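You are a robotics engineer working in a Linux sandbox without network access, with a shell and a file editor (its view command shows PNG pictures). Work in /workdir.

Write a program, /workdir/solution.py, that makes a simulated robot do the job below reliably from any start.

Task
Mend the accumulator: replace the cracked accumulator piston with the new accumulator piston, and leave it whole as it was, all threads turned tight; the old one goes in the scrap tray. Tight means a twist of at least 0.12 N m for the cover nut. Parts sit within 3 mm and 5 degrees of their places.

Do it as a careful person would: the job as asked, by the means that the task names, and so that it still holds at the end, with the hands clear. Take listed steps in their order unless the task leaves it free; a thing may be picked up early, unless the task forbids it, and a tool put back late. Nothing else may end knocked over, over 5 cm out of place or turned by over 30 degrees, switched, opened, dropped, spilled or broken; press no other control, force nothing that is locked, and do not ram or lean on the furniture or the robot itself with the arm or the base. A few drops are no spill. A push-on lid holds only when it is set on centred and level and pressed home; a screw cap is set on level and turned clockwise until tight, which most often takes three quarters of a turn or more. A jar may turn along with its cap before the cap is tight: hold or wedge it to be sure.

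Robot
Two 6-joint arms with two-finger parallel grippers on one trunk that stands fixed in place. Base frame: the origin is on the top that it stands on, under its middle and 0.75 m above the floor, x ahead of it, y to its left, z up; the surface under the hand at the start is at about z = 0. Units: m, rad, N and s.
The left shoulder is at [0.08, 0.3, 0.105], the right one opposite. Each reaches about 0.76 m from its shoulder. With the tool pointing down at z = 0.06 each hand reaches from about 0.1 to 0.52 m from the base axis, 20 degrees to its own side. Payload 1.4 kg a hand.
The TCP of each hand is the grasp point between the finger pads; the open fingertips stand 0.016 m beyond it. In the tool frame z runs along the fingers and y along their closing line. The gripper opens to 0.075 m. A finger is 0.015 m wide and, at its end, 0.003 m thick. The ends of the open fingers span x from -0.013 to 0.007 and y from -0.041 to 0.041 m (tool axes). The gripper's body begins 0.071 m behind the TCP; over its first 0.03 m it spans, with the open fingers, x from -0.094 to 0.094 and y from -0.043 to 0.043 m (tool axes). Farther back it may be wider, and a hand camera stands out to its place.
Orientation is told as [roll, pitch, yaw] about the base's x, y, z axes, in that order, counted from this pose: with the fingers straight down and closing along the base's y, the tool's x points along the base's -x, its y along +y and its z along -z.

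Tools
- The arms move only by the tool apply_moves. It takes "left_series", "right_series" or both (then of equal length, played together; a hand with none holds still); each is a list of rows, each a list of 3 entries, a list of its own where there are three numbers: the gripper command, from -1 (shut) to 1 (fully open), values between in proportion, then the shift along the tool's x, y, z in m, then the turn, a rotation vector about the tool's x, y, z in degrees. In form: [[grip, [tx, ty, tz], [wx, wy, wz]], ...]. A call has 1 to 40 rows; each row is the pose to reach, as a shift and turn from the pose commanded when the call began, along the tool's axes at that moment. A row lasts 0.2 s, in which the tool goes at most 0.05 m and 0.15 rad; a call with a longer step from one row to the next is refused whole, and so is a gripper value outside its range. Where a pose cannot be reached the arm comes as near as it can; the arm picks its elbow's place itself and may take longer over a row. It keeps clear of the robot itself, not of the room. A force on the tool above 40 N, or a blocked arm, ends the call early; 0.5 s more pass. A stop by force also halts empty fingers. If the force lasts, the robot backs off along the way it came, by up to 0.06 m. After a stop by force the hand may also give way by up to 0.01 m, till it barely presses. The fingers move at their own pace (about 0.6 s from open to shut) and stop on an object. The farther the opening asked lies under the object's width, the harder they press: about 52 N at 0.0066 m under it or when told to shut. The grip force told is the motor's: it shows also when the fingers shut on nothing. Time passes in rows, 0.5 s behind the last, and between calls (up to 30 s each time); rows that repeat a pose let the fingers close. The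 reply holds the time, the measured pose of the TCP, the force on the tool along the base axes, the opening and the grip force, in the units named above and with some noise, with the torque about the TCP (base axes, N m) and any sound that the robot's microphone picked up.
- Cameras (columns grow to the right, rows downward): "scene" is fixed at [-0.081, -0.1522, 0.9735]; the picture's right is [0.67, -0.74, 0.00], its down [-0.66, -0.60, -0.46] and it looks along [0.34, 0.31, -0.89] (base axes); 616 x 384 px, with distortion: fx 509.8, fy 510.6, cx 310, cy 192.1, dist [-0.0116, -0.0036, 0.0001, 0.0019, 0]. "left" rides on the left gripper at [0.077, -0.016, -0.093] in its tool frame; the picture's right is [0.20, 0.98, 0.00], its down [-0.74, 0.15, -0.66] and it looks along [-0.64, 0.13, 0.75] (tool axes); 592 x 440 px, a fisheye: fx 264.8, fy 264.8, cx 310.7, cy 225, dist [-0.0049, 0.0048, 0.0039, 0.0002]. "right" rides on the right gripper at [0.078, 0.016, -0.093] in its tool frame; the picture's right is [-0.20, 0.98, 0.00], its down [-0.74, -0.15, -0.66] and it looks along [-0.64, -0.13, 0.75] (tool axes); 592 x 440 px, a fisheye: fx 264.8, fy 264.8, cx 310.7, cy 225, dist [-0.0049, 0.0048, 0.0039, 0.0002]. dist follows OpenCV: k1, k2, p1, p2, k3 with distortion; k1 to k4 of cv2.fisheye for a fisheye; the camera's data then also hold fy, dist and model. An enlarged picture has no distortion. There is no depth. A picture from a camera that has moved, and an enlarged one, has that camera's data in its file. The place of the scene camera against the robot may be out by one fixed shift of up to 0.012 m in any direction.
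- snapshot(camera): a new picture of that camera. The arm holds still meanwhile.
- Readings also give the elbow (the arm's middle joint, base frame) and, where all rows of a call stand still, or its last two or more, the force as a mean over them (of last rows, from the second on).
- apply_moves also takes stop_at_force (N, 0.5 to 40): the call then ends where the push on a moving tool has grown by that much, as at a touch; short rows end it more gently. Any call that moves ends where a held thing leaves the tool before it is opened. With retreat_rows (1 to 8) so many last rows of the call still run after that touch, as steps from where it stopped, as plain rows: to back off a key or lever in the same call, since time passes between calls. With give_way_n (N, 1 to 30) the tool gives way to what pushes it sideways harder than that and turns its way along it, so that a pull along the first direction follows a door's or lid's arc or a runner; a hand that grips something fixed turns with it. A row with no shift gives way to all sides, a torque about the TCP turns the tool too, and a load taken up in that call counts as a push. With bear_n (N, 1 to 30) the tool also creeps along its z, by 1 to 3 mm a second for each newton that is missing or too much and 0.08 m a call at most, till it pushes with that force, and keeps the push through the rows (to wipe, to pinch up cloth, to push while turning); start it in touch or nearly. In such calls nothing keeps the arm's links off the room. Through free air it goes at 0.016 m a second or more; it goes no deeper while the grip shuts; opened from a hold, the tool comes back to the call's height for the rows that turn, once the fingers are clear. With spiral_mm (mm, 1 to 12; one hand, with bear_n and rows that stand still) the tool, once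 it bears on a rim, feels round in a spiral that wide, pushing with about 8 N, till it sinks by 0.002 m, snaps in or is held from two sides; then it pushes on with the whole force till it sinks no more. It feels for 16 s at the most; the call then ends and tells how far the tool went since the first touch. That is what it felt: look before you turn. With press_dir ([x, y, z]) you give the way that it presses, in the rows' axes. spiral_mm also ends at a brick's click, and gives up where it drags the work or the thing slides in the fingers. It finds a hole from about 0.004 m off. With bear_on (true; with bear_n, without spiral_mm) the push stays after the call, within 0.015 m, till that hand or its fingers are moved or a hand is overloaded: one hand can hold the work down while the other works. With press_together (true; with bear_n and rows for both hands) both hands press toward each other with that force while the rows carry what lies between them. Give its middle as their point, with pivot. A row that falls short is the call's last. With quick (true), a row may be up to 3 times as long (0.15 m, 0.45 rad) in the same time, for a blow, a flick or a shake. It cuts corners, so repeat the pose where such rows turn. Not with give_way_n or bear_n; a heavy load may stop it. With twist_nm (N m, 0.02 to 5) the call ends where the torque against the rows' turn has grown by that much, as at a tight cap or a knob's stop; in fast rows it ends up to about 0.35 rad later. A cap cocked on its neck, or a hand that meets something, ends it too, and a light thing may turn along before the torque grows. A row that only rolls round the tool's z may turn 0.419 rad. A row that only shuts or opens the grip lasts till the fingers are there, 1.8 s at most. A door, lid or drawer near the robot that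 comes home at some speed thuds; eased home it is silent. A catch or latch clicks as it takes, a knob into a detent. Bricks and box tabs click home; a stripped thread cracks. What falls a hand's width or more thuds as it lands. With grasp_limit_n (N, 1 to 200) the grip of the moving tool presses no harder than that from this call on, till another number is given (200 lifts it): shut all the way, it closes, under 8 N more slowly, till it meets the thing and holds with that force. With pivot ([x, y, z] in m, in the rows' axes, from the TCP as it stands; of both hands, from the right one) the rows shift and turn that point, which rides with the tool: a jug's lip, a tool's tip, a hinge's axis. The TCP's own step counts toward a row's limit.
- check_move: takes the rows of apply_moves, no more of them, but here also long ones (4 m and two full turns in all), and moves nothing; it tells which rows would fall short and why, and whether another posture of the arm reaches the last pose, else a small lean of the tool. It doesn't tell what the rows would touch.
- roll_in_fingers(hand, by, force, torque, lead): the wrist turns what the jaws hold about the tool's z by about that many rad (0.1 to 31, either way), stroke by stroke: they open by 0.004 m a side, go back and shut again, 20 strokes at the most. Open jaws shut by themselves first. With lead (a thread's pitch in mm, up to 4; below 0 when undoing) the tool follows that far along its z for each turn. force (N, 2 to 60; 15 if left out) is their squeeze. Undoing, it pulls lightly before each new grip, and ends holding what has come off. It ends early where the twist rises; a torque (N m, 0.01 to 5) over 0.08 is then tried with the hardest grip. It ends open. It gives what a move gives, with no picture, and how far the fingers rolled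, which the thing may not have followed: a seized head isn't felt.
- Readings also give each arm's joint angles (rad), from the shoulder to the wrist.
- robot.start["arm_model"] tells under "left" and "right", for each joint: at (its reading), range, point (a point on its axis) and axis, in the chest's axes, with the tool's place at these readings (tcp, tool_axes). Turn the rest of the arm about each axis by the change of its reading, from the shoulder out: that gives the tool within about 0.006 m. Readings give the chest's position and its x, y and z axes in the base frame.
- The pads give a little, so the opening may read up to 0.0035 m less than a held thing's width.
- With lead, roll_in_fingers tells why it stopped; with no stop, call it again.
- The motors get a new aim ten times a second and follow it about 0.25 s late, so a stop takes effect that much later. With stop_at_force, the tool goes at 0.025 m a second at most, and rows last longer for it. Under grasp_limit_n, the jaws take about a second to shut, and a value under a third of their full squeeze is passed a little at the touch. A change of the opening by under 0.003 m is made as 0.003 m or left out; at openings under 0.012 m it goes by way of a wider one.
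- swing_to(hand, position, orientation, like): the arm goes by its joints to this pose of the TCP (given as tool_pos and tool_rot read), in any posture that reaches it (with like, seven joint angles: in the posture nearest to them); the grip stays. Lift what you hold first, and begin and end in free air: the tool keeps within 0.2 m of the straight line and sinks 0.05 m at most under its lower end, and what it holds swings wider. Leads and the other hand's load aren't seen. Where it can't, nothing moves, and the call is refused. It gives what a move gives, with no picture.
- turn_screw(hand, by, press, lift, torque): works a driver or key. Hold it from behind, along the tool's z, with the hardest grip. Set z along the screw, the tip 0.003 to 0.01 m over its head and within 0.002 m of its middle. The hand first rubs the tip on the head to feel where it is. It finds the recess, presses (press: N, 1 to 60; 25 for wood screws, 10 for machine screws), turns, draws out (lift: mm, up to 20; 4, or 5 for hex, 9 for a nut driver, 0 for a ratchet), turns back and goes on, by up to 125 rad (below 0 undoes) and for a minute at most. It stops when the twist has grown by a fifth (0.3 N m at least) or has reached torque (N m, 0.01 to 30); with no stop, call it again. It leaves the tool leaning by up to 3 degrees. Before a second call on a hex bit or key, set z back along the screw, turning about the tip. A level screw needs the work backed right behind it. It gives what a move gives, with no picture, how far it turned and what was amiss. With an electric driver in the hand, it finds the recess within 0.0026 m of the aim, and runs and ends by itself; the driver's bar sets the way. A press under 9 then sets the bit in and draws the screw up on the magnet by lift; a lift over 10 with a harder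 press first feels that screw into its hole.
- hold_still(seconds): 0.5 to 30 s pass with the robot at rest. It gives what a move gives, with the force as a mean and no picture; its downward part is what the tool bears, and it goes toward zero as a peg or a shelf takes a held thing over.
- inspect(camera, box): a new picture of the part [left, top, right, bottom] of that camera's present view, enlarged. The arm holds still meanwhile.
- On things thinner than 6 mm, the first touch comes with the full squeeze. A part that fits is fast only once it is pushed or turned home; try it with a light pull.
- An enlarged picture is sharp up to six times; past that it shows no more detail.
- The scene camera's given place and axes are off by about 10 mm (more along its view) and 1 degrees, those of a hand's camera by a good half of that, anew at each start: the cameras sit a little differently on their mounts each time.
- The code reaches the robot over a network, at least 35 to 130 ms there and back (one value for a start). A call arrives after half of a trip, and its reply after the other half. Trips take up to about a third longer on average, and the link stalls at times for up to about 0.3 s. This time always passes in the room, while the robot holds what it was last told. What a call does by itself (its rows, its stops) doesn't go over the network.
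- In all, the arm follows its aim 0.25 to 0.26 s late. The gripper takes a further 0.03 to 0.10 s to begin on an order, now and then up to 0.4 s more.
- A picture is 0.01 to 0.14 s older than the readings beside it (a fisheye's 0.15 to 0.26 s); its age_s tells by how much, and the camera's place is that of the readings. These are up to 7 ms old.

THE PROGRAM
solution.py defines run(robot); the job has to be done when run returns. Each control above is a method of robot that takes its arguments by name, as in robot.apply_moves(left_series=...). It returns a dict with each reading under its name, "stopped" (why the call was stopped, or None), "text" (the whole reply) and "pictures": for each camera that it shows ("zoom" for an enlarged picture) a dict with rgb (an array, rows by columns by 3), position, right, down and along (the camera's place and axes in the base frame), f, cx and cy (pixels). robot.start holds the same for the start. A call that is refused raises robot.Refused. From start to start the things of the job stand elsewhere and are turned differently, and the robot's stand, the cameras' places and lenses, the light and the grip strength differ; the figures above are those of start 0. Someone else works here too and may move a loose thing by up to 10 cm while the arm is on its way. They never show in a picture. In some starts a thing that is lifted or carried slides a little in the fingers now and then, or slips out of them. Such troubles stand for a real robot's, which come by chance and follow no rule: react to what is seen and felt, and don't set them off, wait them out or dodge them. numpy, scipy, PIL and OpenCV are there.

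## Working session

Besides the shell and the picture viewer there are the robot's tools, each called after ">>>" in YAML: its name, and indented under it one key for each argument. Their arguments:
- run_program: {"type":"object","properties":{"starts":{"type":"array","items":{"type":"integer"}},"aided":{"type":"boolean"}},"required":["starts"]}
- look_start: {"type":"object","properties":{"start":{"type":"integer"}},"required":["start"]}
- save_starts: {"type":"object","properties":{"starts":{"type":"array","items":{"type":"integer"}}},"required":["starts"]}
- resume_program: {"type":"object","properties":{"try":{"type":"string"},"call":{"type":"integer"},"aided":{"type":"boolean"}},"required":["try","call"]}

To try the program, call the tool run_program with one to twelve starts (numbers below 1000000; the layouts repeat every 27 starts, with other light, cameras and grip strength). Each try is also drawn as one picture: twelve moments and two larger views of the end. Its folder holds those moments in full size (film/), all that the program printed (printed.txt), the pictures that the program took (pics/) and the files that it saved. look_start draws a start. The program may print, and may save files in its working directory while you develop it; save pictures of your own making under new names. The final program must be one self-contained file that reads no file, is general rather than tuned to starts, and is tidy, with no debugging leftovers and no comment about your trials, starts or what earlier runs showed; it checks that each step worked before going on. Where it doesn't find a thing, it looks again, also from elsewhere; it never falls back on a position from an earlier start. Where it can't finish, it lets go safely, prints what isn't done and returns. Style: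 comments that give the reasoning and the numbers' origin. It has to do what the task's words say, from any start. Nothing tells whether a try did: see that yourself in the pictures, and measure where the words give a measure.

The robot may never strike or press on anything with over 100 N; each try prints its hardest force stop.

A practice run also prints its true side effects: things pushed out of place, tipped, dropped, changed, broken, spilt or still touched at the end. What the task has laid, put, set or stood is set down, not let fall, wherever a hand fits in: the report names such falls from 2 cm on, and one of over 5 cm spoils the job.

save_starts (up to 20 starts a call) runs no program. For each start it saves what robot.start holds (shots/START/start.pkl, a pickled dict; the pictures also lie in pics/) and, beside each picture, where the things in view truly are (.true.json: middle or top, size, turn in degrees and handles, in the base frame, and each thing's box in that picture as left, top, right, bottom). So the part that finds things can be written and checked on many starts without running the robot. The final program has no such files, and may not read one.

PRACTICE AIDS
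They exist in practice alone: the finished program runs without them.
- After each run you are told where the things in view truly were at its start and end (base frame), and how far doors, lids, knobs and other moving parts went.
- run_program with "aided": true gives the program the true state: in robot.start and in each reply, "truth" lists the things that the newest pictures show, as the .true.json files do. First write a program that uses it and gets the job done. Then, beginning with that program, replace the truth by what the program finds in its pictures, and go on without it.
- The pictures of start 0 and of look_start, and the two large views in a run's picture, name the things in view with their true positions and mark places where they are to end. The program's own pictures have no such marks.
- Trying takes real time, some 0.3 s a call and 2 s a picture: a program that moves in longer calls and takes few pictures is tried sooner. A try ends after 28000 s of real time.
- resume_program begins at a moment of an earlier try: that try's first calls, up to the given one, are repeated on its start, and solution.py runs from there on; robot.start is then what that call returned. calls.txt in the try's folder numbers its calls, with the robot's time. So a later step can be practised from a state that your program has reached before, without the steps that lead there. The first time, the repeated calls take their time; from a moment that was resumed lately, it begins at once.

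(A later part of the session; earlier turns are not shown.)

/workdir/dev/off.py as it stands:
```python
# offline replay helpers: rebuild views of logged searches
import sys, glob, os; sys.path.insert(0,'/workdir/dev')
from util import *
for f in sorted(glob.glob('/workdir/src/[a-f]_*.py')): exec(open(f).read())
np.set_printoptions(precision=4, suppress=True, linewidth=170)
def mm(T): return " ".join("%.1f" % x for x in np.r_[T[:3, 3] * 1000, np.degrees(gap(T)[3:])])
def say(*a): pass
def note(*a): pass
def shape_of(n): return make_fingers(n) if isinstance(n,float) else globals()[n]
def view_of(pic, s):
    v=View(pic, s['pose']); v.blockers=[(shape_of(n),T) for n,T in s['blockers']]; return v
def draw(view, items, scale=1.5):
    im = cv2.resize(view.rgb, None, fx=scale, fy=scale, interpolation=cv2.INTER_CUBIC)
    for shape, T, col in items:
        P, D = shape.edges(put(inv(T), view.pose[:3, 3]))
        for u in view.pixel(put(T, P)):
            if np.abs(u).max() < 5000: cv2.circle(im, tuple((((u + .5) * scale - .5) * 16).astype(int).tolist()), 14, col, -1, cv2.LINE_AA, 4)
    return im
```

```bash
cd /workdir; cat dev/t_cover.py; cat dev/x_drop_lib.py; cat dev/x_drop6.py; cat dev/offjob.py; cat dev/dbg2.py
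```

```text
exec(open('/workdir/dev/offjob.py').read())
job=job_of('057_start202',743); hand=job.hand; nut=job.load; job.load=None
rng=np.random.default_rng(0)
thing={'nut':nut,'spring':job.spring}[sys.argv[1]]; thing.fitted=False
if thing is job.spring: job.cover.pose=None; nut.pose=None; job.nuts[0].pose=None
import collections; C=collections.defaultdict(lambda:np.zeros(5))
def room(T,op): return job.clearance(T,op,thing)
def ok(T): return hand.holds(raised(T,0.012))
n=0
while n<300:
    r,a=rng.uniform(0.045,0.11),rng.uniform(0,2*np.pi); p=np.array([r*np.cos(a),r*np.sin(a)])
    onplate=abs(p[0])<0.045 and abs(p[1])<0.05
    lying=rng.random()<0.6
    thing.pose=job.base@flat(*p,0.005*onplate+0.0003,rng.uniform(0,6.28))@(thing.falls[-1] if lying else np.eye(4))
    if OPEN_BODY.distance(put(inv(job.base)@thing.pose,thing.shape.points)).min()<0: continue
    n+=1; b=hand.chain.bearing(thing.centre)
    sq={round(thing.square(b+x),6) for x in ROLLS}; leans=(0.6,-0.6,0) if lying else LEANS
    t1=any(room(T,thing.opening+0.008)>0.002 and ok(T) for T in (thing.grasp(y,l) for y,l in product(sq,leans)))
    def ext(T): 
        y=put(inv(T)@thing.pose,thing.shape.points)[:,1]; return 2*np.abs(y).max()+0.006
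    al=np.linspace(-0.6,0.6,5)
    t2=t1 or any(room(T,ext(T))>0.001 and ok(T) for T in (thing.grasp(y,l) for y,l in product(sq,al)))
    ys=b+np.arange(-7,8)*np.pi/12
    t3=t2 or any(room(T,ext(T))>0.001 and ok(T) for T in (thing.grasp(y,l) for y,l in product(ys,al)))
    t4=t3 or any(room(T,ext(T))>0.001 and ok(T) for T in (thing.grasp(y,l)@flat(dx,0) for y,l,dx in product(ys,al,(-0.005,0.005))))
    C[(lying,int((r-0.045)/0.013))]+=[1,t1,t2,t3,t4]
for k in sorted(C): print(k,'r>=%.0f'%(45+13*k[1]),C[k])
def drop(job, thing, place, lean, z, roll=np.pi / 2):
    hand = job.hand
    for r in (roll, -roll, 0):
        T = stance((*place[:2], z), hand.chain.bearing(np.array(place)) + r, lean)
        if hand.holds(T) and job.reaches(T): break
    else:
        say("NO DROP"); return
    job.travel(T)
    say("DROP", thing.name, mm(hand.pose @ job.held))
    hand.grip(0.075); hand.grip(0)
    job.check_load()
def trial(job, thing, place, lean, z, roll=np.pi / 2, then=None):
    once = [True]
    def put_away(t):
        if once: once.pop(); drop(job, t, place, lean, z, roll)
        (then or job.lay)(t)
    n = len(LOG)
    try:
        job.shift(thing, put_away); print("trial", thing.name, place, lean, "OK", len(LOG) - n); say("TRIAL OK")
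    except (Stuck, Amiss) as e:
        print("trial", thing.name, place, lean, "FAILED", e, len(LOG) - n); say("TRIAL FAILED", e)
        if job.load: job.lay(job.load)
def drop(job, thing, place, lean, z, roll=np.pi / 2):
    hand = job.hand
    for r in (roll, -roll, 0):
        T = stance((*place[:2], z), hand.chain.bearing(np.array(place)) + r, lean)
        if hand.holds(T) and job.reaches(T): break
    else:
        say("NO DROP"); return
    job.travel(T)
    say("DROP", thing.name, mm(hand.pose @ job.held))
    hand.grip(0.075); hand.grip(0)
    job.check_load()
def trial(job, thing, place, lean, z, roll=np.pi / 2, then=None):
    once = [True]
    def put_away(t):
        if once: once.pop(); drop(job, t, place, lean, z, roll)
        (then or job.lay)(t)
    n = len(LOG)
    try:
        job.shift(thing, put_away); print("trial", thing.name, place, lean, "OK", len(LOG) - n); say("TRIAL OK")
    except (Stuck, Amiss) as e:
        print("trial", thing.name, place, lean, "FAILED", e, len(LOG) - n); say("TRIAL FAILED", e)
        if job.load: job.lay(job.load)
def main(robot):
    job = thaw(robot, STATE)
    job.knocks = 0
    for lean, z in [(0.8, 0.15), (-0.8, 0.15), (0.85, 0.13)]:
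        trial(job, job.new, (0.37, 0.26, 0), lean, z)
    trial(job, job.spring, (0.37, 0.26, 0), 0.6, 0.126)
    trial(job, job.nuts[1], (0.37, 0.26, 0), 0.8, 0.12)
    for name, action in job.steps()[7:10]:
        action()
    stage("end", job)
exec(open('/workdir/dev/off.py').read())
_s=open('/workdir/dev/dbg2.py').read()
exec(_s[_s.index('def freeze'):_s.index('STATES = {}')])
def job_of(run, k=0):
    st=pickle.load(open(f'/workdir/runs/{run}/states.pkl','rb'))
    key=k if k in st else sorted(st)[k]
    return thaw(None, st[key][1])

# ---- development aids
import pickle, traceback, time as _time
np.set_printoptions(precision=4, suppress=True, linewidth=160)
LOG, TRACE, CALL0, SHOWN = [], open("trace.txt", "w"), 0, 0
def mm(T): return " ".join("%.1f" % x for x in np.r_[T[:3, 3] * 1000, np.degrees(gap(T)[3:])])
def say(*a): print(len(LOG) - 1 + CALL0, *a, file=TRACE, flush=True)
def note(tag, rating, T):
    say("     ", tag, "%.2f/%.2f" % (rating, SHOWN), mm(T)); LOG[-1][2].setdefault("notes", []).append((tag, rating, T))
def freeze(job):
    def enc(o):
        if isinstance(o, Shape): return ("#shape", [k for k in ("NUT", "COVER", "SPRING", "PISTON", "TRAY") if globals()[k] is o][0])
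        if callable(o): return ("#shape", o.__name__)
        if isinstance(o, Thing): return ("#thing", job.things.index(o))
        if isinstance(o, Hand): return ("#hand", o.side)
        if isinstance(o, dict): return ("#dict", [(enc(k), enc(v)) for k, v in o.items()])
        if isinstance(o, list): return [enc(x) for x in o]
        return o
    hands = {h.side: {k: ({a: b for a, b in v.items() if a != "pictures"} if k == "reply" else {**v, "rgb": np.zeros(v["rgb"].shape[:2] + (0,))} if k == "lens" else v.__dict__ if k == "chain" else v) for k, v in h.__dict__.items() if k != "robot"} for h in job.hands}
    return pickle.dumps((enc({k: v for k, v in job.__dict__.items() if k not in ("cells", "robot")}), [enc(t.__dict__) for t in job.things], hands))
def thaw(robot, data):
    state, things, hands = pickle.loads(data); H = {}
    for side, d in hands.items():
        h = H[side] = Hand.__new__(Hand); h.__dict__.update(d); h.robot = robot; h.chain = Chain.__new__(Chain); h.chain.__dict__.update(d["chain"])
    keep = globals()["Hand"]; globals()["Hand"] = lambda r, s: H[s]; job = Job(robot); globals()["Hand"] = keep; T = list(job.things)
    def dec(o):
        if isinstance(o, tuple) and o and isinstance(o[0], str) and o[0][0] == "#":
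            return globals()[o[1]] if o[0] == "#shape" else T[o[1]] if o[0] == "#thing" else H[o[1]] if o[0] == "#hand" else {dec(k): dec(v) for k, v in o[1]}
        if isinstance(o, list): return [dec(x) for x in o]
        return o
    for t, d in zip(T, things):
        d = dec(d); t.__dict__.update({k: v for k, v in d.items() if k in ("pose", "fitted", "level")})
    job.__dict__.update(dec(state))
    return job
STATES = {}
def stage(tag, job):
    t = next((l[2]["time"] for l in LOG[::-1] if "time" in l[2]), 0)
    say("==", tag, "t", t); STATES[len(LOG) - 1 + CALL0] = (tag, freeze(job)); pickle.dump(STATES, open("states.pkl", "wb"))
class Rec:
    def __init__(s, r):
        s._r = r; s.start = r.start; s.Refused = r.Refused; LOG.append(("start", {}, s._strip(r.start))); s.last = {}
    def _strip(s, d):
        return {k: ({c: {a: b for a, b in p.items() if a != "rgb"} for c, p in v.items()} if k == "pictures" else v) for k, v in d.items()}
    def __getattr__(s, n):
        def f(**kw):
            try:
                r = getattr(s._r, n)(**kw)
            except s.Refused as e:
                LOG.append((n, kw, {"refused": str(e)})); say("   !! refused", n, e); raise
            LOG.append((n, kw, s._strip(r)))
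            for l in r["text"].split("\n"):
                if n != "check_move" and any(k in l for k in ("out of reach", "stopped", "sound", "heard")) or (n == "swing_to" and ":" not in l[:22]): say("   !!", l[:170])
            ts = [t for t in r.get("truth") or [] if "centre" in t and any(k in t["name"] for k in ("accumulator", "nut", "narrow", "tray"))]
            new = {(t["name"], tuple(t["centre"]), t["yaw"], t["tilt"]) for t in ts}
            if n == "inspect":
                for k in sorted(new - set(s.last)): say("         true", k[0], (np.array(k[1]) * 1000).round().astype(int).tolist(), k[2], k[3]); s.last[k] = 1
            return r
        return f
_look = Hand.look
def _look2(self, at, radius):
    v = _look(self, at, radius); LOG[-1][2].update(cast=v.cast, view=v.pose, hand=self.pose, width=self.width); return v
Hand.look = _look2
_fingers = make_fingers
def make_fingers(w):
    s = _fingers(w); s.w = w; return s
def shape_name(s): return getattr(s, "w", None) if hasattr(s, "w") else [k for k in ("NUT", "COVER", "SPRING", "PISTON", "TRAY", "STEM", "BOSS", "OPEN_BODY", "CLOSED_BODY", "LEAFLET", "PLATE") if globals()[k] is s][0]
_search = search
def search(view, shape, poses, shifts, pitch, sigma, tint=None, alone=True, tries=3):
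    T, r = _search(view, shape, poses, shifts, pitch, sigma, tint, alone, tries)
    pts = put(T, view.outline(shape, T)[0]); global SHOWN; SHOWN = view.shows(pts).mean() if len(pts) else 0
    LOG[-1][2].setdefault("searches", []).append(dict(pose=view.pose, blockers=[(shape_name(s), B) for s, B in view.blockers], shape=shape_name(shape), poses=poses, shifts=shifts.astype(np.float32) if len(shifts) < 40000 else None, pitch=pitch, sigma=sigma, tint=tint and tint.__name__, alone=alone, tries=tries, T=T, rating=r, shown=SHOWN))
    return T, r
_run = run
def run(robot):
    try:
        main(Rec(robot))
    except Exception:
        print(traceback.format_exc()[-900:]); say(traceback.format_exc())
    finally:
        pickle.dump(LOG, open("log.pkl", "wb")); TRACE.close()
def main(robot): _run(robot)
```

```bash
cd /workdir; ./mk3.sh; (python3 dev/t_cover.py nut > /tmp/c1.txt 2>&1 &  python3 dev/t_cover.py spring > /tmp/c2.txt 2>&1; wait); cat /tmp/c1.txt /tmp/c2.txt; sed -n 40,227p src/b_shapes.py
```

```text
(False, 0) r>=45 [14.  1.  6. 11. 12.]
(False, 1) r>=58 [20. 10. 19. 20. 20.]
(False, 2) r>=71 [31. 31. 31. 31. 31.]
(False, 3) r>=84 [28. 28. 28. 28. 28.]
(False, 4) r>=97 [35. 35. 35. 35. 35.]
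(True, 0) r>=45 [12.  0.  1.  9. 12.]
(True, 1) r>=58 [22. 10. 16. 22. 22.]
(True, 2) r>=71 [42. 29. 39. 42. 42.]
(True, 3) r>=84 [49. 48. 49. 49. 49.]
(True, 4) r>=97 [47. 45. 47. 47. 47.]
(False, 0) r>=45 [5. 3. 5. 5. 5.]
(False, 1) r>=58 [17. 17. 17. 17. 17.]
(False, 2) r>=71 [33. 33. 33. 33. 33.]
(False, 3) r>=84 [32. 32. 32. 32. 32.]
(False, 4) r>=97 [38. 38. 38. 38. 38.]
(True, 0) r>=45 [10.  2.  2. 10. 10.]
(True, 1) r>=58 [17.  6. 12. 17. 17.]
(True, 2) r>=71 [43. 24. 41. 43. 43.]
(True, 3) r>=84 [54. 43. 54. 54. 54.]
(True, 4) r>=97 [51. 49. 51. 51. 51.]
        return self

    def rod(self, r, z0, z1, n, at=(0, 0)):
        """An upright cylinder, whose two side edges depend on where it is seen from."""
        self.rods.append((np.array(at), r, z0, z1, n))
        return self.prism(circle(r, 20, at), z0, z1)

    def add(self, other, T=np.eye(4), edges=True):
        if edges:
            self._mark(put(T, other.points), other.tangents @ T[:3, :3].T)
            self.rods += [(put(T, np.r_[c, 0])[:2], r, z0 + T[2, 3], z1 + T[2, 3], n)
                          for c, r, z0, z1, n in other.rods]
        for planes in other.solids:
            normal = planes[:, :3] @ T[:3, :3].T
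            self.solids.append(np.c_[normal, planes[:, 3] + normal @ T[:3, 3]])
        return self

    @property
    def middle(self):
        return np.array([0, 0, (self.points[:, 2].min() + self.points[:, 2].max()) / 2])

    @property
    def radius(self):
        return np.linalg.norm(self.points[:, :2], axis=1).max()

    def tipped(self, tilt, spin=0.0):
        """Its pose when it is tipped toward x and lies on z = 0, with its middle over the origin."""
        R = turn(0, tilt, 0) @ turn(0, 0, spin)
        return frame(R, np.r_[-(R @ self.middle)[:2], -(self.points @ R[2]).min()])

    def distance(self, points):
        """About how far each point lies outside the solids."""
        return np.min([(points @ planes[:, :3].T - planes[:, 3]).max(1) for planes in self.solids], axis=0)

    def edges(self, eye):
        """The edge points and their tangents that are in sight from eye."""
        sides = Shape()._mark(self.points, self.tangents)
        for c, r, z0, z1, n in self.rods:
            d = eye[:2] - c
            half = np.arccos(min(1, r / max(np.linalg.norm(d), 1e-6)))
            for a in np.arctan2(d[1], d[0]) + np.array([half, -half]):
                xy = c + r * np.array([np.cos(a), np.sin(a)])
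                sides.line(np.r_[xy, z0], np.r_[xy, z1], n)
        seen = ~self.hides(eye, sides.points)
        return sides.points[seen], sides.tangents[seen]

    def hides(self, eye, points, grow=-0.0002):
        """Which rays from eye to the points pass through a solid, grown by so much."""
        hidden = np.zeros(len(points), bool)
        for planes in self.solids:
            rate = (points - eye) @ planes[:, :3].T
            t = (planes[:, 3] + grow - planes[:, :3] @ eye) / np.where(np.abs(rate) < 1e-12, 1e-12, rate)
            enter, leave = np.where(rate < 0, t, 0).max(1), np.where(rate >= 0, t, 1).min(1)
            hidden |= np.maximum(enter, 0) < np.minimum(leave, 1)
        return hidden


# The parts' sizes were measured from hand-camera pictures. The accumulator's frame has its origin
# on the table under the bore, and x toward the stud opposite the label. Each loose part has its
# origin in the middle of its foot.
STUD_R, STUD_TOP = 0.053, 0.072         # the studs' circle and their tops
SEAT, DECK = 0.052, 0.059               # the cover lies on SEAT, the nuts on DECK
FREE = 0.067                            # a nut's foot leaves the thread here, and still sits on the stud's plain tip
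PISTON_Z, SPRING_Z = 0.028, 0.046       # the feet of the fitted piston and of the spring on it
TRAY_FLOOR = 0.004


def lobed(shape, z0, z1):
    """Adds the three-eared plate that body and cover have in common."""
    a = np.linspace(-1.41, 1.41, 9)
    tip, root = np.c_[STUD_R + 0.012 * np.cos(a), 0.012 * np.sin(a)], np.array([0.0326, 0.0153])
    ear = Shape().prism(np.r_[[root * [1, -1]], tip, [root]], z0, z1)
    for z in (z0, z1):
        ear.line(np.r_[root * [1, -1], z], np.r_[tip[0], z], 10).line(np.r_[root, z], np.r_[tip[-1], z], 10)
        ear.arc(0.012, z, 14, (STUD_R, 0), (a[0], a[-1]))
        if z == z1 or z == 0:
            ear.arc(0.036, z, 16, span=(0.44, THIRD - 0.44))
    for k in range(3):
        shape.add(ear, flat(0, 0, 0, k * THIRD))
    return shape.prism(circle(0.036), z0, z1)


def make_plate():
    plate = box(-0.045, 0.045, -0.05, 0.05)
    shape = Shape().prism(plate, 0, 0.0049).loop(plate, 0.0049, 0.004)
    shape.loop(box(-0.0438, -0.0351, -0.028, 0.028), 0.0061, 0.0025)        # the label
    for bolt in box(-0.036, 0.036, -0.041, 0.041):
        shape.arc(0.0065, 0.0068, 12, bolt).prism(circle(0.0048, 8, bolt), 0, 0.0105)
    return shape


def make_body():
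    shape = make_plate().prism(circle(0.036), 0, SEAT)
    for c in circle(STUD_R, 3):
        shape.arc(0.003, STUD_TOP, 12, c).rod(0.004, SEAT, STUD_TOP - 0.001, 6, c)
    return lobed(shape, 0.042, SEAT)


def make_boss():
    shape = Shape().rod(0.019, 0.007, 0.028, 6).prism(circle(0.017), 0.02, 0.030)
    return shape.arc(0.017, 0.030, 40).arc(0.019, 0.028, 30).arc(0.019, 0.0071, 30)


def make_cover(holes):
    shape = lobed(make_boss(), 0, 0.007)
    for c in circle(STUD_R, 3) if holes else ():
        shape.arc(0.0046, 0.007, 16, c)
    return shape


def make_nut():
    corners = circle(0.0088, 6)
    shape = Shape().prism(corners, 0, 0.0109).loop(corners, 0.0109, 0.0015)
    for c in corners:
        shape.line(np.r_[c, 0.002], np.r_[c, 0.0109], 4)
    shape.prism(circle(0.009), 0.0005, 0.0013).arc(0.0095, 0.0003, 30)     # the flange
    return shape.arc(0.0042, 0.0109, 20).arc(0.0044, 0, 20)


def make_stem():
    shape = Shape().rod(0.008, 0.025, 0.042, 10).prism(circle(0.006), 0.04, 0.044)
    return shape.arc(0.008, 0.042, 20).arc(0.006, 0.044, 20)


def make_piston():
    shape = make_stem().rod(0.0275, 0, 0.018, 4).prism(circle(0.008), 0.018, 0.03)
    return shape.arc(0.0275, 0.018, 70).arc(0.0275, 0.001, 30).arc(0.021, 0, 30)       # it is hollow below


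def make_spring():
    shape = Shape(0.0003).rod(0.0115, 0.001, 0.028, 14)         # coils make a rough outline
    return shape.arc(0.0117, 0.028, 36).arc(0.0087, 0.028, 28).arc(0.0116, 0.002, 30).arc(0.0087, 0.001, 28)


def make_tray():
    shape = Shape().prism(box(-0.064, 0.064, -0.049, 0.049), 0, TRAY_FLOOR)
    for k in range(4):
        a, b = (0.065, 0.05) if k % 2 else (0.05, 0.065)
        wall = Shape().prism(box(0.006 - a, a - 0.006, b - 0.004, b - 0.001), 0, 0.027)
        wall.line((0.01 - a, b, 0.027), (a - 0.01, b, 0.027), 24)
        wall.arc(0.01, 0.027, 4, (a - 0.01, b - 0.01), (0, np.pi / 2))
        shape.add(wall, flat(0, 0, 0, (k + 1) * np.pi / 2))
    return shape


def make_fingers(width):
    """Both fingers at that opening, in the tool's frame."""
    shape = Shape()
    for side in (1, -1):
        def corner(x, y, z):
            return np.array([x, side * (width / 2 + y), z])

        def part(p, q, u0, u1, n):
            shape.line(p + (q - p) * u0, p + (q - p) * u1, n)

        near, far = corner(0.0066, -0.0002, 0.016), corner(-0.0065, -0.0002, 0.016)
        slope, root = corner(-0.0377, 0.0012, -0.020), corner(0.0075, 0.002, -0.06)
        tip, knee = corner(0.0066, 0.0027, 0.016), corner(0.0061, 0.0077, -0.0101)
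        shoulder = corner(0.0063, 0.020, -0.040)
        part(near, far, 0.15, 0.8, 8)
        part(far, slope, 0.08, 1, 22)
        part(tip, knee, 0.1, 0.95, 14)
        part(knee, shoulder, 0.05, 1, 22)
        part(near, tip, 0.3, 0.7, 2)
        shape.hull([near, far, 2 * slope - far, root, tip, knee, corner(-0.0065, 0.002, 0.016),
                    corner(-0.06, 0.005, -0.056), corner(0.006, 0.0077, -0.06)])
        shape.hull([knee, knee + 1.7 * (shoulder - knee), root, corner(0.006, 0.002, -0.01),
                    corner(-0.04, 0.003, -0.06), corner(-0.04, 0.025, -0.06)])
    return shape


def hand_points(width):
    """Points on the fingers' outer edges and on the underside of the gripper's body (its given span)."""
    u = np.linspace(0, 1, 9)[:, None]
    edges = [(1 - u) * (x0, width / 2 + 0.003, 0.016) + u * (x1, width / 2 + 0.025, -0.056)
             for x0, x1 in ((0.007, 0.007), (-0.007, -0.069))]
    body = lattice((0.094, 0.047, 0), 0.0155) + (0, 0, -0.071)
    return np.concatenate(edges + [edge * (1, -1, 1) for edge in edges] + [body])


COVER, NUT, PISTON, SPRING, TRAY = make_cover(True), make_nut(), make_piston(), make_spring(), make_tray()
STEM, BOSS = make_stem(), make_boss()                                       # what tells a fitted piston or cover
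OPEN_BODY = make_body().arc(0.0294, SEAT, 60)                               # with the bore's chamfer
CLOSED_BODY = make_body().add(make_cover(False), flat(0, 0, SEAT))
PLATE = make_plate().add(CLOSED_BODY, edges=False)                          # all that tells the three ears apart
# A leaflet is a board 0.42 m wide that leans back by 30 degrees from its foot, where its origin is.
# This solid is about 1 cm larger, since its foot is found only that well.
LEAFLET = Shape().hull([(x, y, z) for x, z in ((-0.01, 0), (0.15, 0.277), (0.2, 0)) for y in (-0.22, 0.22)])
```

```bash
cd /workdir; cat src/d_arm.py
```

```text
# ---------------------------------------------------------------- one arm

JOINTS = [0, 1, 3, 4, 5, 6]             # the readings' third joint is a fixed one
# Friction holds each joint till its aim lies this far off (rad; measured by reversing each joint).
STICK = np.array([0.006, 0.020, 0.012, 0.012, 0.0125, 0.012])
# A run-up: more than each joint's backlash of 0.005 rad, and some 6 mm downward for the hand.
RUN_UP = np.array([0.010, 0.010, 0.012, -0.022, 0.010, 0.010])
FULL = 0.075                            # the gripper's opening


class Stuck(Exception):
    """The job cannot go on; the text says why."""


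class Beyond(Stuck):
    """This arm cannot do a thing, but the other one might."""


class Amiss(Stuck):
    """Something is not as it should be, but the step may work if it begins anew."""


def read_tool(reply, side):
    return frame(Rot.from_euler("xyz", reply[side + "_tool_rot"]).as_matrix() @ DOWN, reply[side + "_tool_pos"])


class Chain:
    """An arm's kinematics, from the robot's own model of it."""

    def __init__(self, start, side):
        model = start["arm_model"][side]
        chest = frame(np.array(start["chest axes"]).T, start["chest position"])
        self.rest, self.range = np.array(model["at"])[JOINTS], np.array(model["range"])[JOINTS].T
        self.points = put(chest, np.array(model["point"])[JOINTS])
        self.axes = unit(np.array(model["axis"])[JOINTS]) @ chest[:3, :3].T
        U, _, V = np.linalg.svd(np.array(model["tool_axes"]).T)
        self.home, self.base = chest @ frame(U @ V, model["tcp"]), self.points[0, :2]

    def links(self, q):
        """The tool's pose, with the point and the axis of each joint."""
        T, points, axes = np.eye(4), [], []
        turns = Rot.from_rotvec(self.axes * (q - self.rest)[:, None]).as_matrix()
        for p, a, R in zip(self.points, self.axes, turns):
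            points.append(put(T, p))
            axes.append(T[:3, :3] @ a)
            T = T @ frame(R, p - R @ p)
        return T @ self.home, np.array(points), np.array(axes)

    def tool(self, q):
        return self.links(q)[0]

    def joints(self, T, q):
        """The joint angles near q that give the pose T, limits aside; None if there are none."""
        for _ in range(25):
            now, points, axes = self.links(q)
            miss = np.r_[T[:3, 3] - now[:3, 3], Rot.from_matrix(T[:3, :3] @ now[:3, :3].T).as_rotvec()]
            if np.abs(miss).max() < 1e-5:
                return q
            J = np.c_[np.cross(axes, now[:3, 3] - points), axes].T
            change = np.linalg.solve(J.T @ J + 1e-7 * np.eye(6), J.T @ miss)
            q = q + change * min(1, 0.4 / np.abs(change).max())
        return None

    def refined(self, T, q):
        """As joints(), for a pose that q nearly gives; with the elbow stretched, q itself has to do."""
        found = self.joints(T, q)
        return q if found is None else found

    def bearing(self, p):
        return azimuth(p[:2] - self.base)

    def span(self, p):
        return np.linalg.norm(p[:2] - self.base)

    def polar(self, T):
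        """Bearing, distance, height, lean (two parts) and roll: paths run straight in these."""
        b = self.bearing(T[:3, 3])
        R = turn(0, 0, -b) @ T[:3, :3] @ DOWN
        lean = unit(np.array([-R[1, 2], R[0, 2]])) * np.arccos(min(1, R[2, 2]))
        return np.r_[b, self.span(T[:3, 3]), T[2, 3], lean, yaw_of(frame(turn(*-lean, 0) @ R))]

    def cartesian(self, u):
        return frame(turn(0, 0, u[0]) @ turn(u[3], u[4], 0) @ turn(0, 0, u[5]) @ DOWN,
                     np.r_[self.base + u[1] * np.array([np.cos(u[0]), np.sin(u[0])]), u[2]])


class Hand:
    """Moves one arm to true poses.

    The joints truly stand at their readings plus an offset, which is learnt from pictures of the
    bolted-down accumulator. Each aim is put ahead of the wanted angle by the joint's friction and
    by its sag under load, which is learnt from where it comes to rest.
    """

    def __init__(self, robot, side):
        self.robot, self.side, self.chain = robot, side, Chain(robot.start, side)
        self.offset, self.sag, self.way = np.zeros((3, 6))
        self._read(robot.start)
        self.aim, self.opening = self.chain.tool(self.q), self.width
        self.adrift, self.ready = True, False       # see settle(); ready once camera and offsets are measured
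        self.lens, self.casts = robot.start["pictures"][side], []
        self.mount = inv(read_tool(robot.start, side)) @ camera_pose(self.lens)

    def _read(self, reply):
        self.reply = reply
        self.q = self.chain.refined(read_tool(reply, self.side), np.array(reply[self.side + "_joint angles"])[JOINTS])
        self.width = reply[self.side + "_grip_width"]

    @property
    def pose(self):
        return self.chain.tool(self.q + self.offset)

    def _joints(self, u):
        """The readings for a polar pose, or None where the wrist's pitch or the elbow forbids it."""
        guess = self.chain.rest.copy()
        guess[[0, 5]] = self.chain.axes[0, 2] * u[[0, 5]] * [1, -1]        # the two arms are mirrored
        q = self.chain.joints(self.chain.cartesian(u), guess)
        if q is not None:
            q = q - self.offset
            # Room is left for the friction's lead, and the elbow stays clear of being stretched.
            if q[3] < self.chain.range[1, 3] - 0.03 and q[2] > 0.3:
                return q
        return None

    def _solve(self, u):
        """Far out and high up the fingers cannot point down: leans them outward as little as will do."""
        q, low, high = self._joints(u), 0.0, 0.9
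        for _ in range(0 if q is not None else 8):
            lean = (low + high) / 2
            found = self._joints(u - [0, 0, 0, 0, lean, 0])
            q, low, high = (q, lean, high) if found is None else (found, low, lean)
        if q is None:
            raise Beyond("a place is out of the arm's reach")
        return q

    def _rows(self, poses):
        grip = float(np.clip(2 * self.opening / FULL - 1, -1, 1))
        rows, last = [], np.zeros(3)
        for T in poses:
            d = gap(inv(self.aim) @ T)
            other = d[3:] - 2 * np.pi * unit(d[3:])         # the same turn, past half a circle
            last = other if np.linalg.norm(other - last) < np.linalg.norm(d[3:] - last) else d[3:]
            rows.append([grip, d[:3].tolist(), np.degrees(last).tolist()])
        return {self.side + "_series": rows}

    def _send(self, aims, **options):
        """Plays poses as rows, split to a row's limits (0.05 m, 0.15 rad; thrice that if quick)."""
        limit = np.array([0.045, 0.135]) * (3 if options.get("quick") else 1)
        poses = []
        for A, B in zip([self.aim] + aims, aims):
            d = gap(inv(A) @ B)
            n = max(1, int(np.ceil((np.linalg.norm(d.reshape(2, 3), axis=1) / limit).max())))
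            poses += [A @ step(d * (k + 1) / n) for k in range(n)]
        for k in range(0, len(poses), 40):
            self._read(self.robot.apply_moves(**self._rows(poses[k:k + 40]), **options))
            self.aim = poses[k:k + 40][-1]
            if self.reply["stopped"] or "out of reach" in self.reply["text"]:
                self.aim, self.adrift = self.chain.tool(self.q), True
                return False
        return True

    def settle(self):
        """Rows count from the commanded pose, which a stop leaves known only roughly: sets it anew, if it can."""
        aim, like = self._aim(self.q), np.insert(self.q, 2, 0).tolist()
        with suppress(self.robot.Refused):
            self._read(self.robot.swing_to(hand=self.side, position=aim[:3, 3].tolist(), like=like,
                                           orientation=Rot.from_matrix(aim[:3, :3] @ DOWN).as_euler("xyz").tolist()))
            self.aim, self.adrift = aim, False

    def _way(self, goals, pace, swing):
        """The polar poses along a way through goals, at most pace (m) and swing (rad) apart."""
        way = [self.chain.polar(self.pose)]
        for goal in goals:
            a, b = way[-1], self.chain.polar(goal)
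            d = b - a
            length = np.linalg.norm(d[:3] * [max(a[1], b[1]), 1, 1])
            n = int(np.ceil(max(length / pace, (abs(d[0] + d[5]) + 2 * np.linalg.norm(d[3:5])) / swing, 1e-6)))
            way += [a + d * (k + 1) / n for k in range(n)] + [b]    # the repeat keeps the corner
        return way

    def _path(self, goals, pace, swing):
        return np.array([self.q] + [self._solve(u) for u in self._way(goals, pace, swing)[1:]])

    def holds(self, T, lean=0.0):
        """Whether the arm takes that pose with no more than so much lean added."""
        return any(self._joints(self.chain.polar(T) - [0, 0, 0, 0, a, 0]) is not None for a in {0.0, lean})

    def poses(self, *goals):
        """The poses that the hand passes on its way through the goals."""
        return [self.chain.cartesian(u) for u in self._way(goals, 0.025, 0.2)]

    def can(self, *goals):
        """Whether the way through the goals is in reach and clear of the robot itself."""
        try:
            q = self._path(goals, 0.05, 0.3)[1:]
        except Beyond:
            return False
        if ((q < self.chain.range[0]) | (q > self.chain.range[1])).any():
            return False
        # The aims stray from these poses by some mm. So the way is tried 8 mm nearer to the arm's
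        # foot, and its end also about 1 cm farther out and to both sides.
        poses = [self.chain.cartesian(self.chain.polar(self.chain.tool(a)) - [0, 0.008, 0, 0, 0, 0])
                 for a in q[::-1 - len(q) // 37][::-1]]
        strays = [(0.025, 0, 0, 0, 0, 0), (-0.025, 0, 0, 0, 0, 0), (0, 0.027, -0.04, 0, 0, 0)]
        rows = self._rows(poses + [self.chain.tool(q[-1] + stray) for stray in strays])
        return "every row is in reach" in self.robot.check_move(**rows)["text"]

    def move(self, *goals, pace=0.03, swing=0.25, exact=False, **options):
        """Goes through the goals; False if it was stopped.

        An exact move ends with a short run-up from above, in which each joint always turns the same
        way. Friction and backlash then repeat, so that its miss can be learnt for the next one.
        """
        q = self._path(goals, pace, swing)
        if exact:
            q = np.r_[q[:-2], q[-1] - np.outer([1, 1, 1, 0.6, 0.3, 0], RUN_UP)]
        aims = []
        for before, angles in zip(q, q[1:]):
            self.way = np.clip(self.way + (angles - before) / 0.0015, -1, 1)    # reverses within 3 mrad
            aims.append(self._aim(angles + self.way * STICK))
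        if swing > 0.135:
            options["quick"] = True
        done = self._send(aims, **options)
        if done and exact:
            self.sag = np.clip(self.sag + 0.9 * (q[-1] - self.q), -0.04, 0.04)
        return done

    def _aim(self, q):
        return self.chain.tool(np.clip(q + self.sag, *(self.chain.range + [[0.004], [-0.004]])))

    def grip(self, opening):
        if opening != self.opening:
            self.opening = opening
            self._send([self.aim])

    def twist(self, angle):
        """Rolls the aim on, clockwise as seen from above, and holds it there for a steady reading."""
        self._send([self.aim @ flat(0, 0, 0, angle)] * 3)

    def correct(self, change):
        """Takes in that the hand truly lies at change @ pose."""
        self.offset = self.chain.refined(change @ self.pose, self.q + self.offset) - self.q

    def look(self, at, radius):
        """An enlarged picture of the space within radius of a point, by the fisheye's law."""
        d = put(inv(self.pose @ self.mount), at)
        uv = self.lens["f"] * np.arctan2(np.linalg.norm(d[:2]), d[2]) * unit(d[:2]) + [self.lens["cx"], self.lens["cy"]]
        half, size = self.lens["f"] * np.arcsin(min(radius / np.linalg.norm(d), 0.6)), self.lens["rgb"].shape[1::-1]
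        uv = np.clip(uv, half / 2, size - half / 2)
        part = np.clip([uv - half, uv + half], 0, size).astype(int).ravel().tolist()
        view = View(self.robot.inspect(camera=self.side, box=part)["pictures"]["zoom"], self.pose @ self.mount)
        self.casts.append(view.cast)
        view.cast = np.median(self.casts, axis=0)       # a close-up may show no table at all
        return view

    def calibrate(self):
        """The camera's given place is up to 20 mm off; the fingers that it sees tell where it is."""
        terms = []
        for opening in (FULL, 0.040, 0.014):
            self.grip(opening)
            view = self.look(put(self.pose, (-0.004, 0, -0.006)), 0.05)
            view.pose = self.mount
            terms.append((view, make_fingers(self.width)))
        shifts = lattice([0.028] * 3, 0.0014)
        scores = sum(rate(view, shape, [np.eye(4)], shifts, 0.0014)[0] for view, shape in terms)
        tool, match = fit(terms, np.eye(4), [0.008] * 3 + [0.006] * 3, frame(p=shifts[scores.argmax()]))
        say("calibrate %.2f" % match, mm(tool))  #D
        if match > 0.8:
            self.mount = inv(tool) @ self.mount
        return match > 0.8
```

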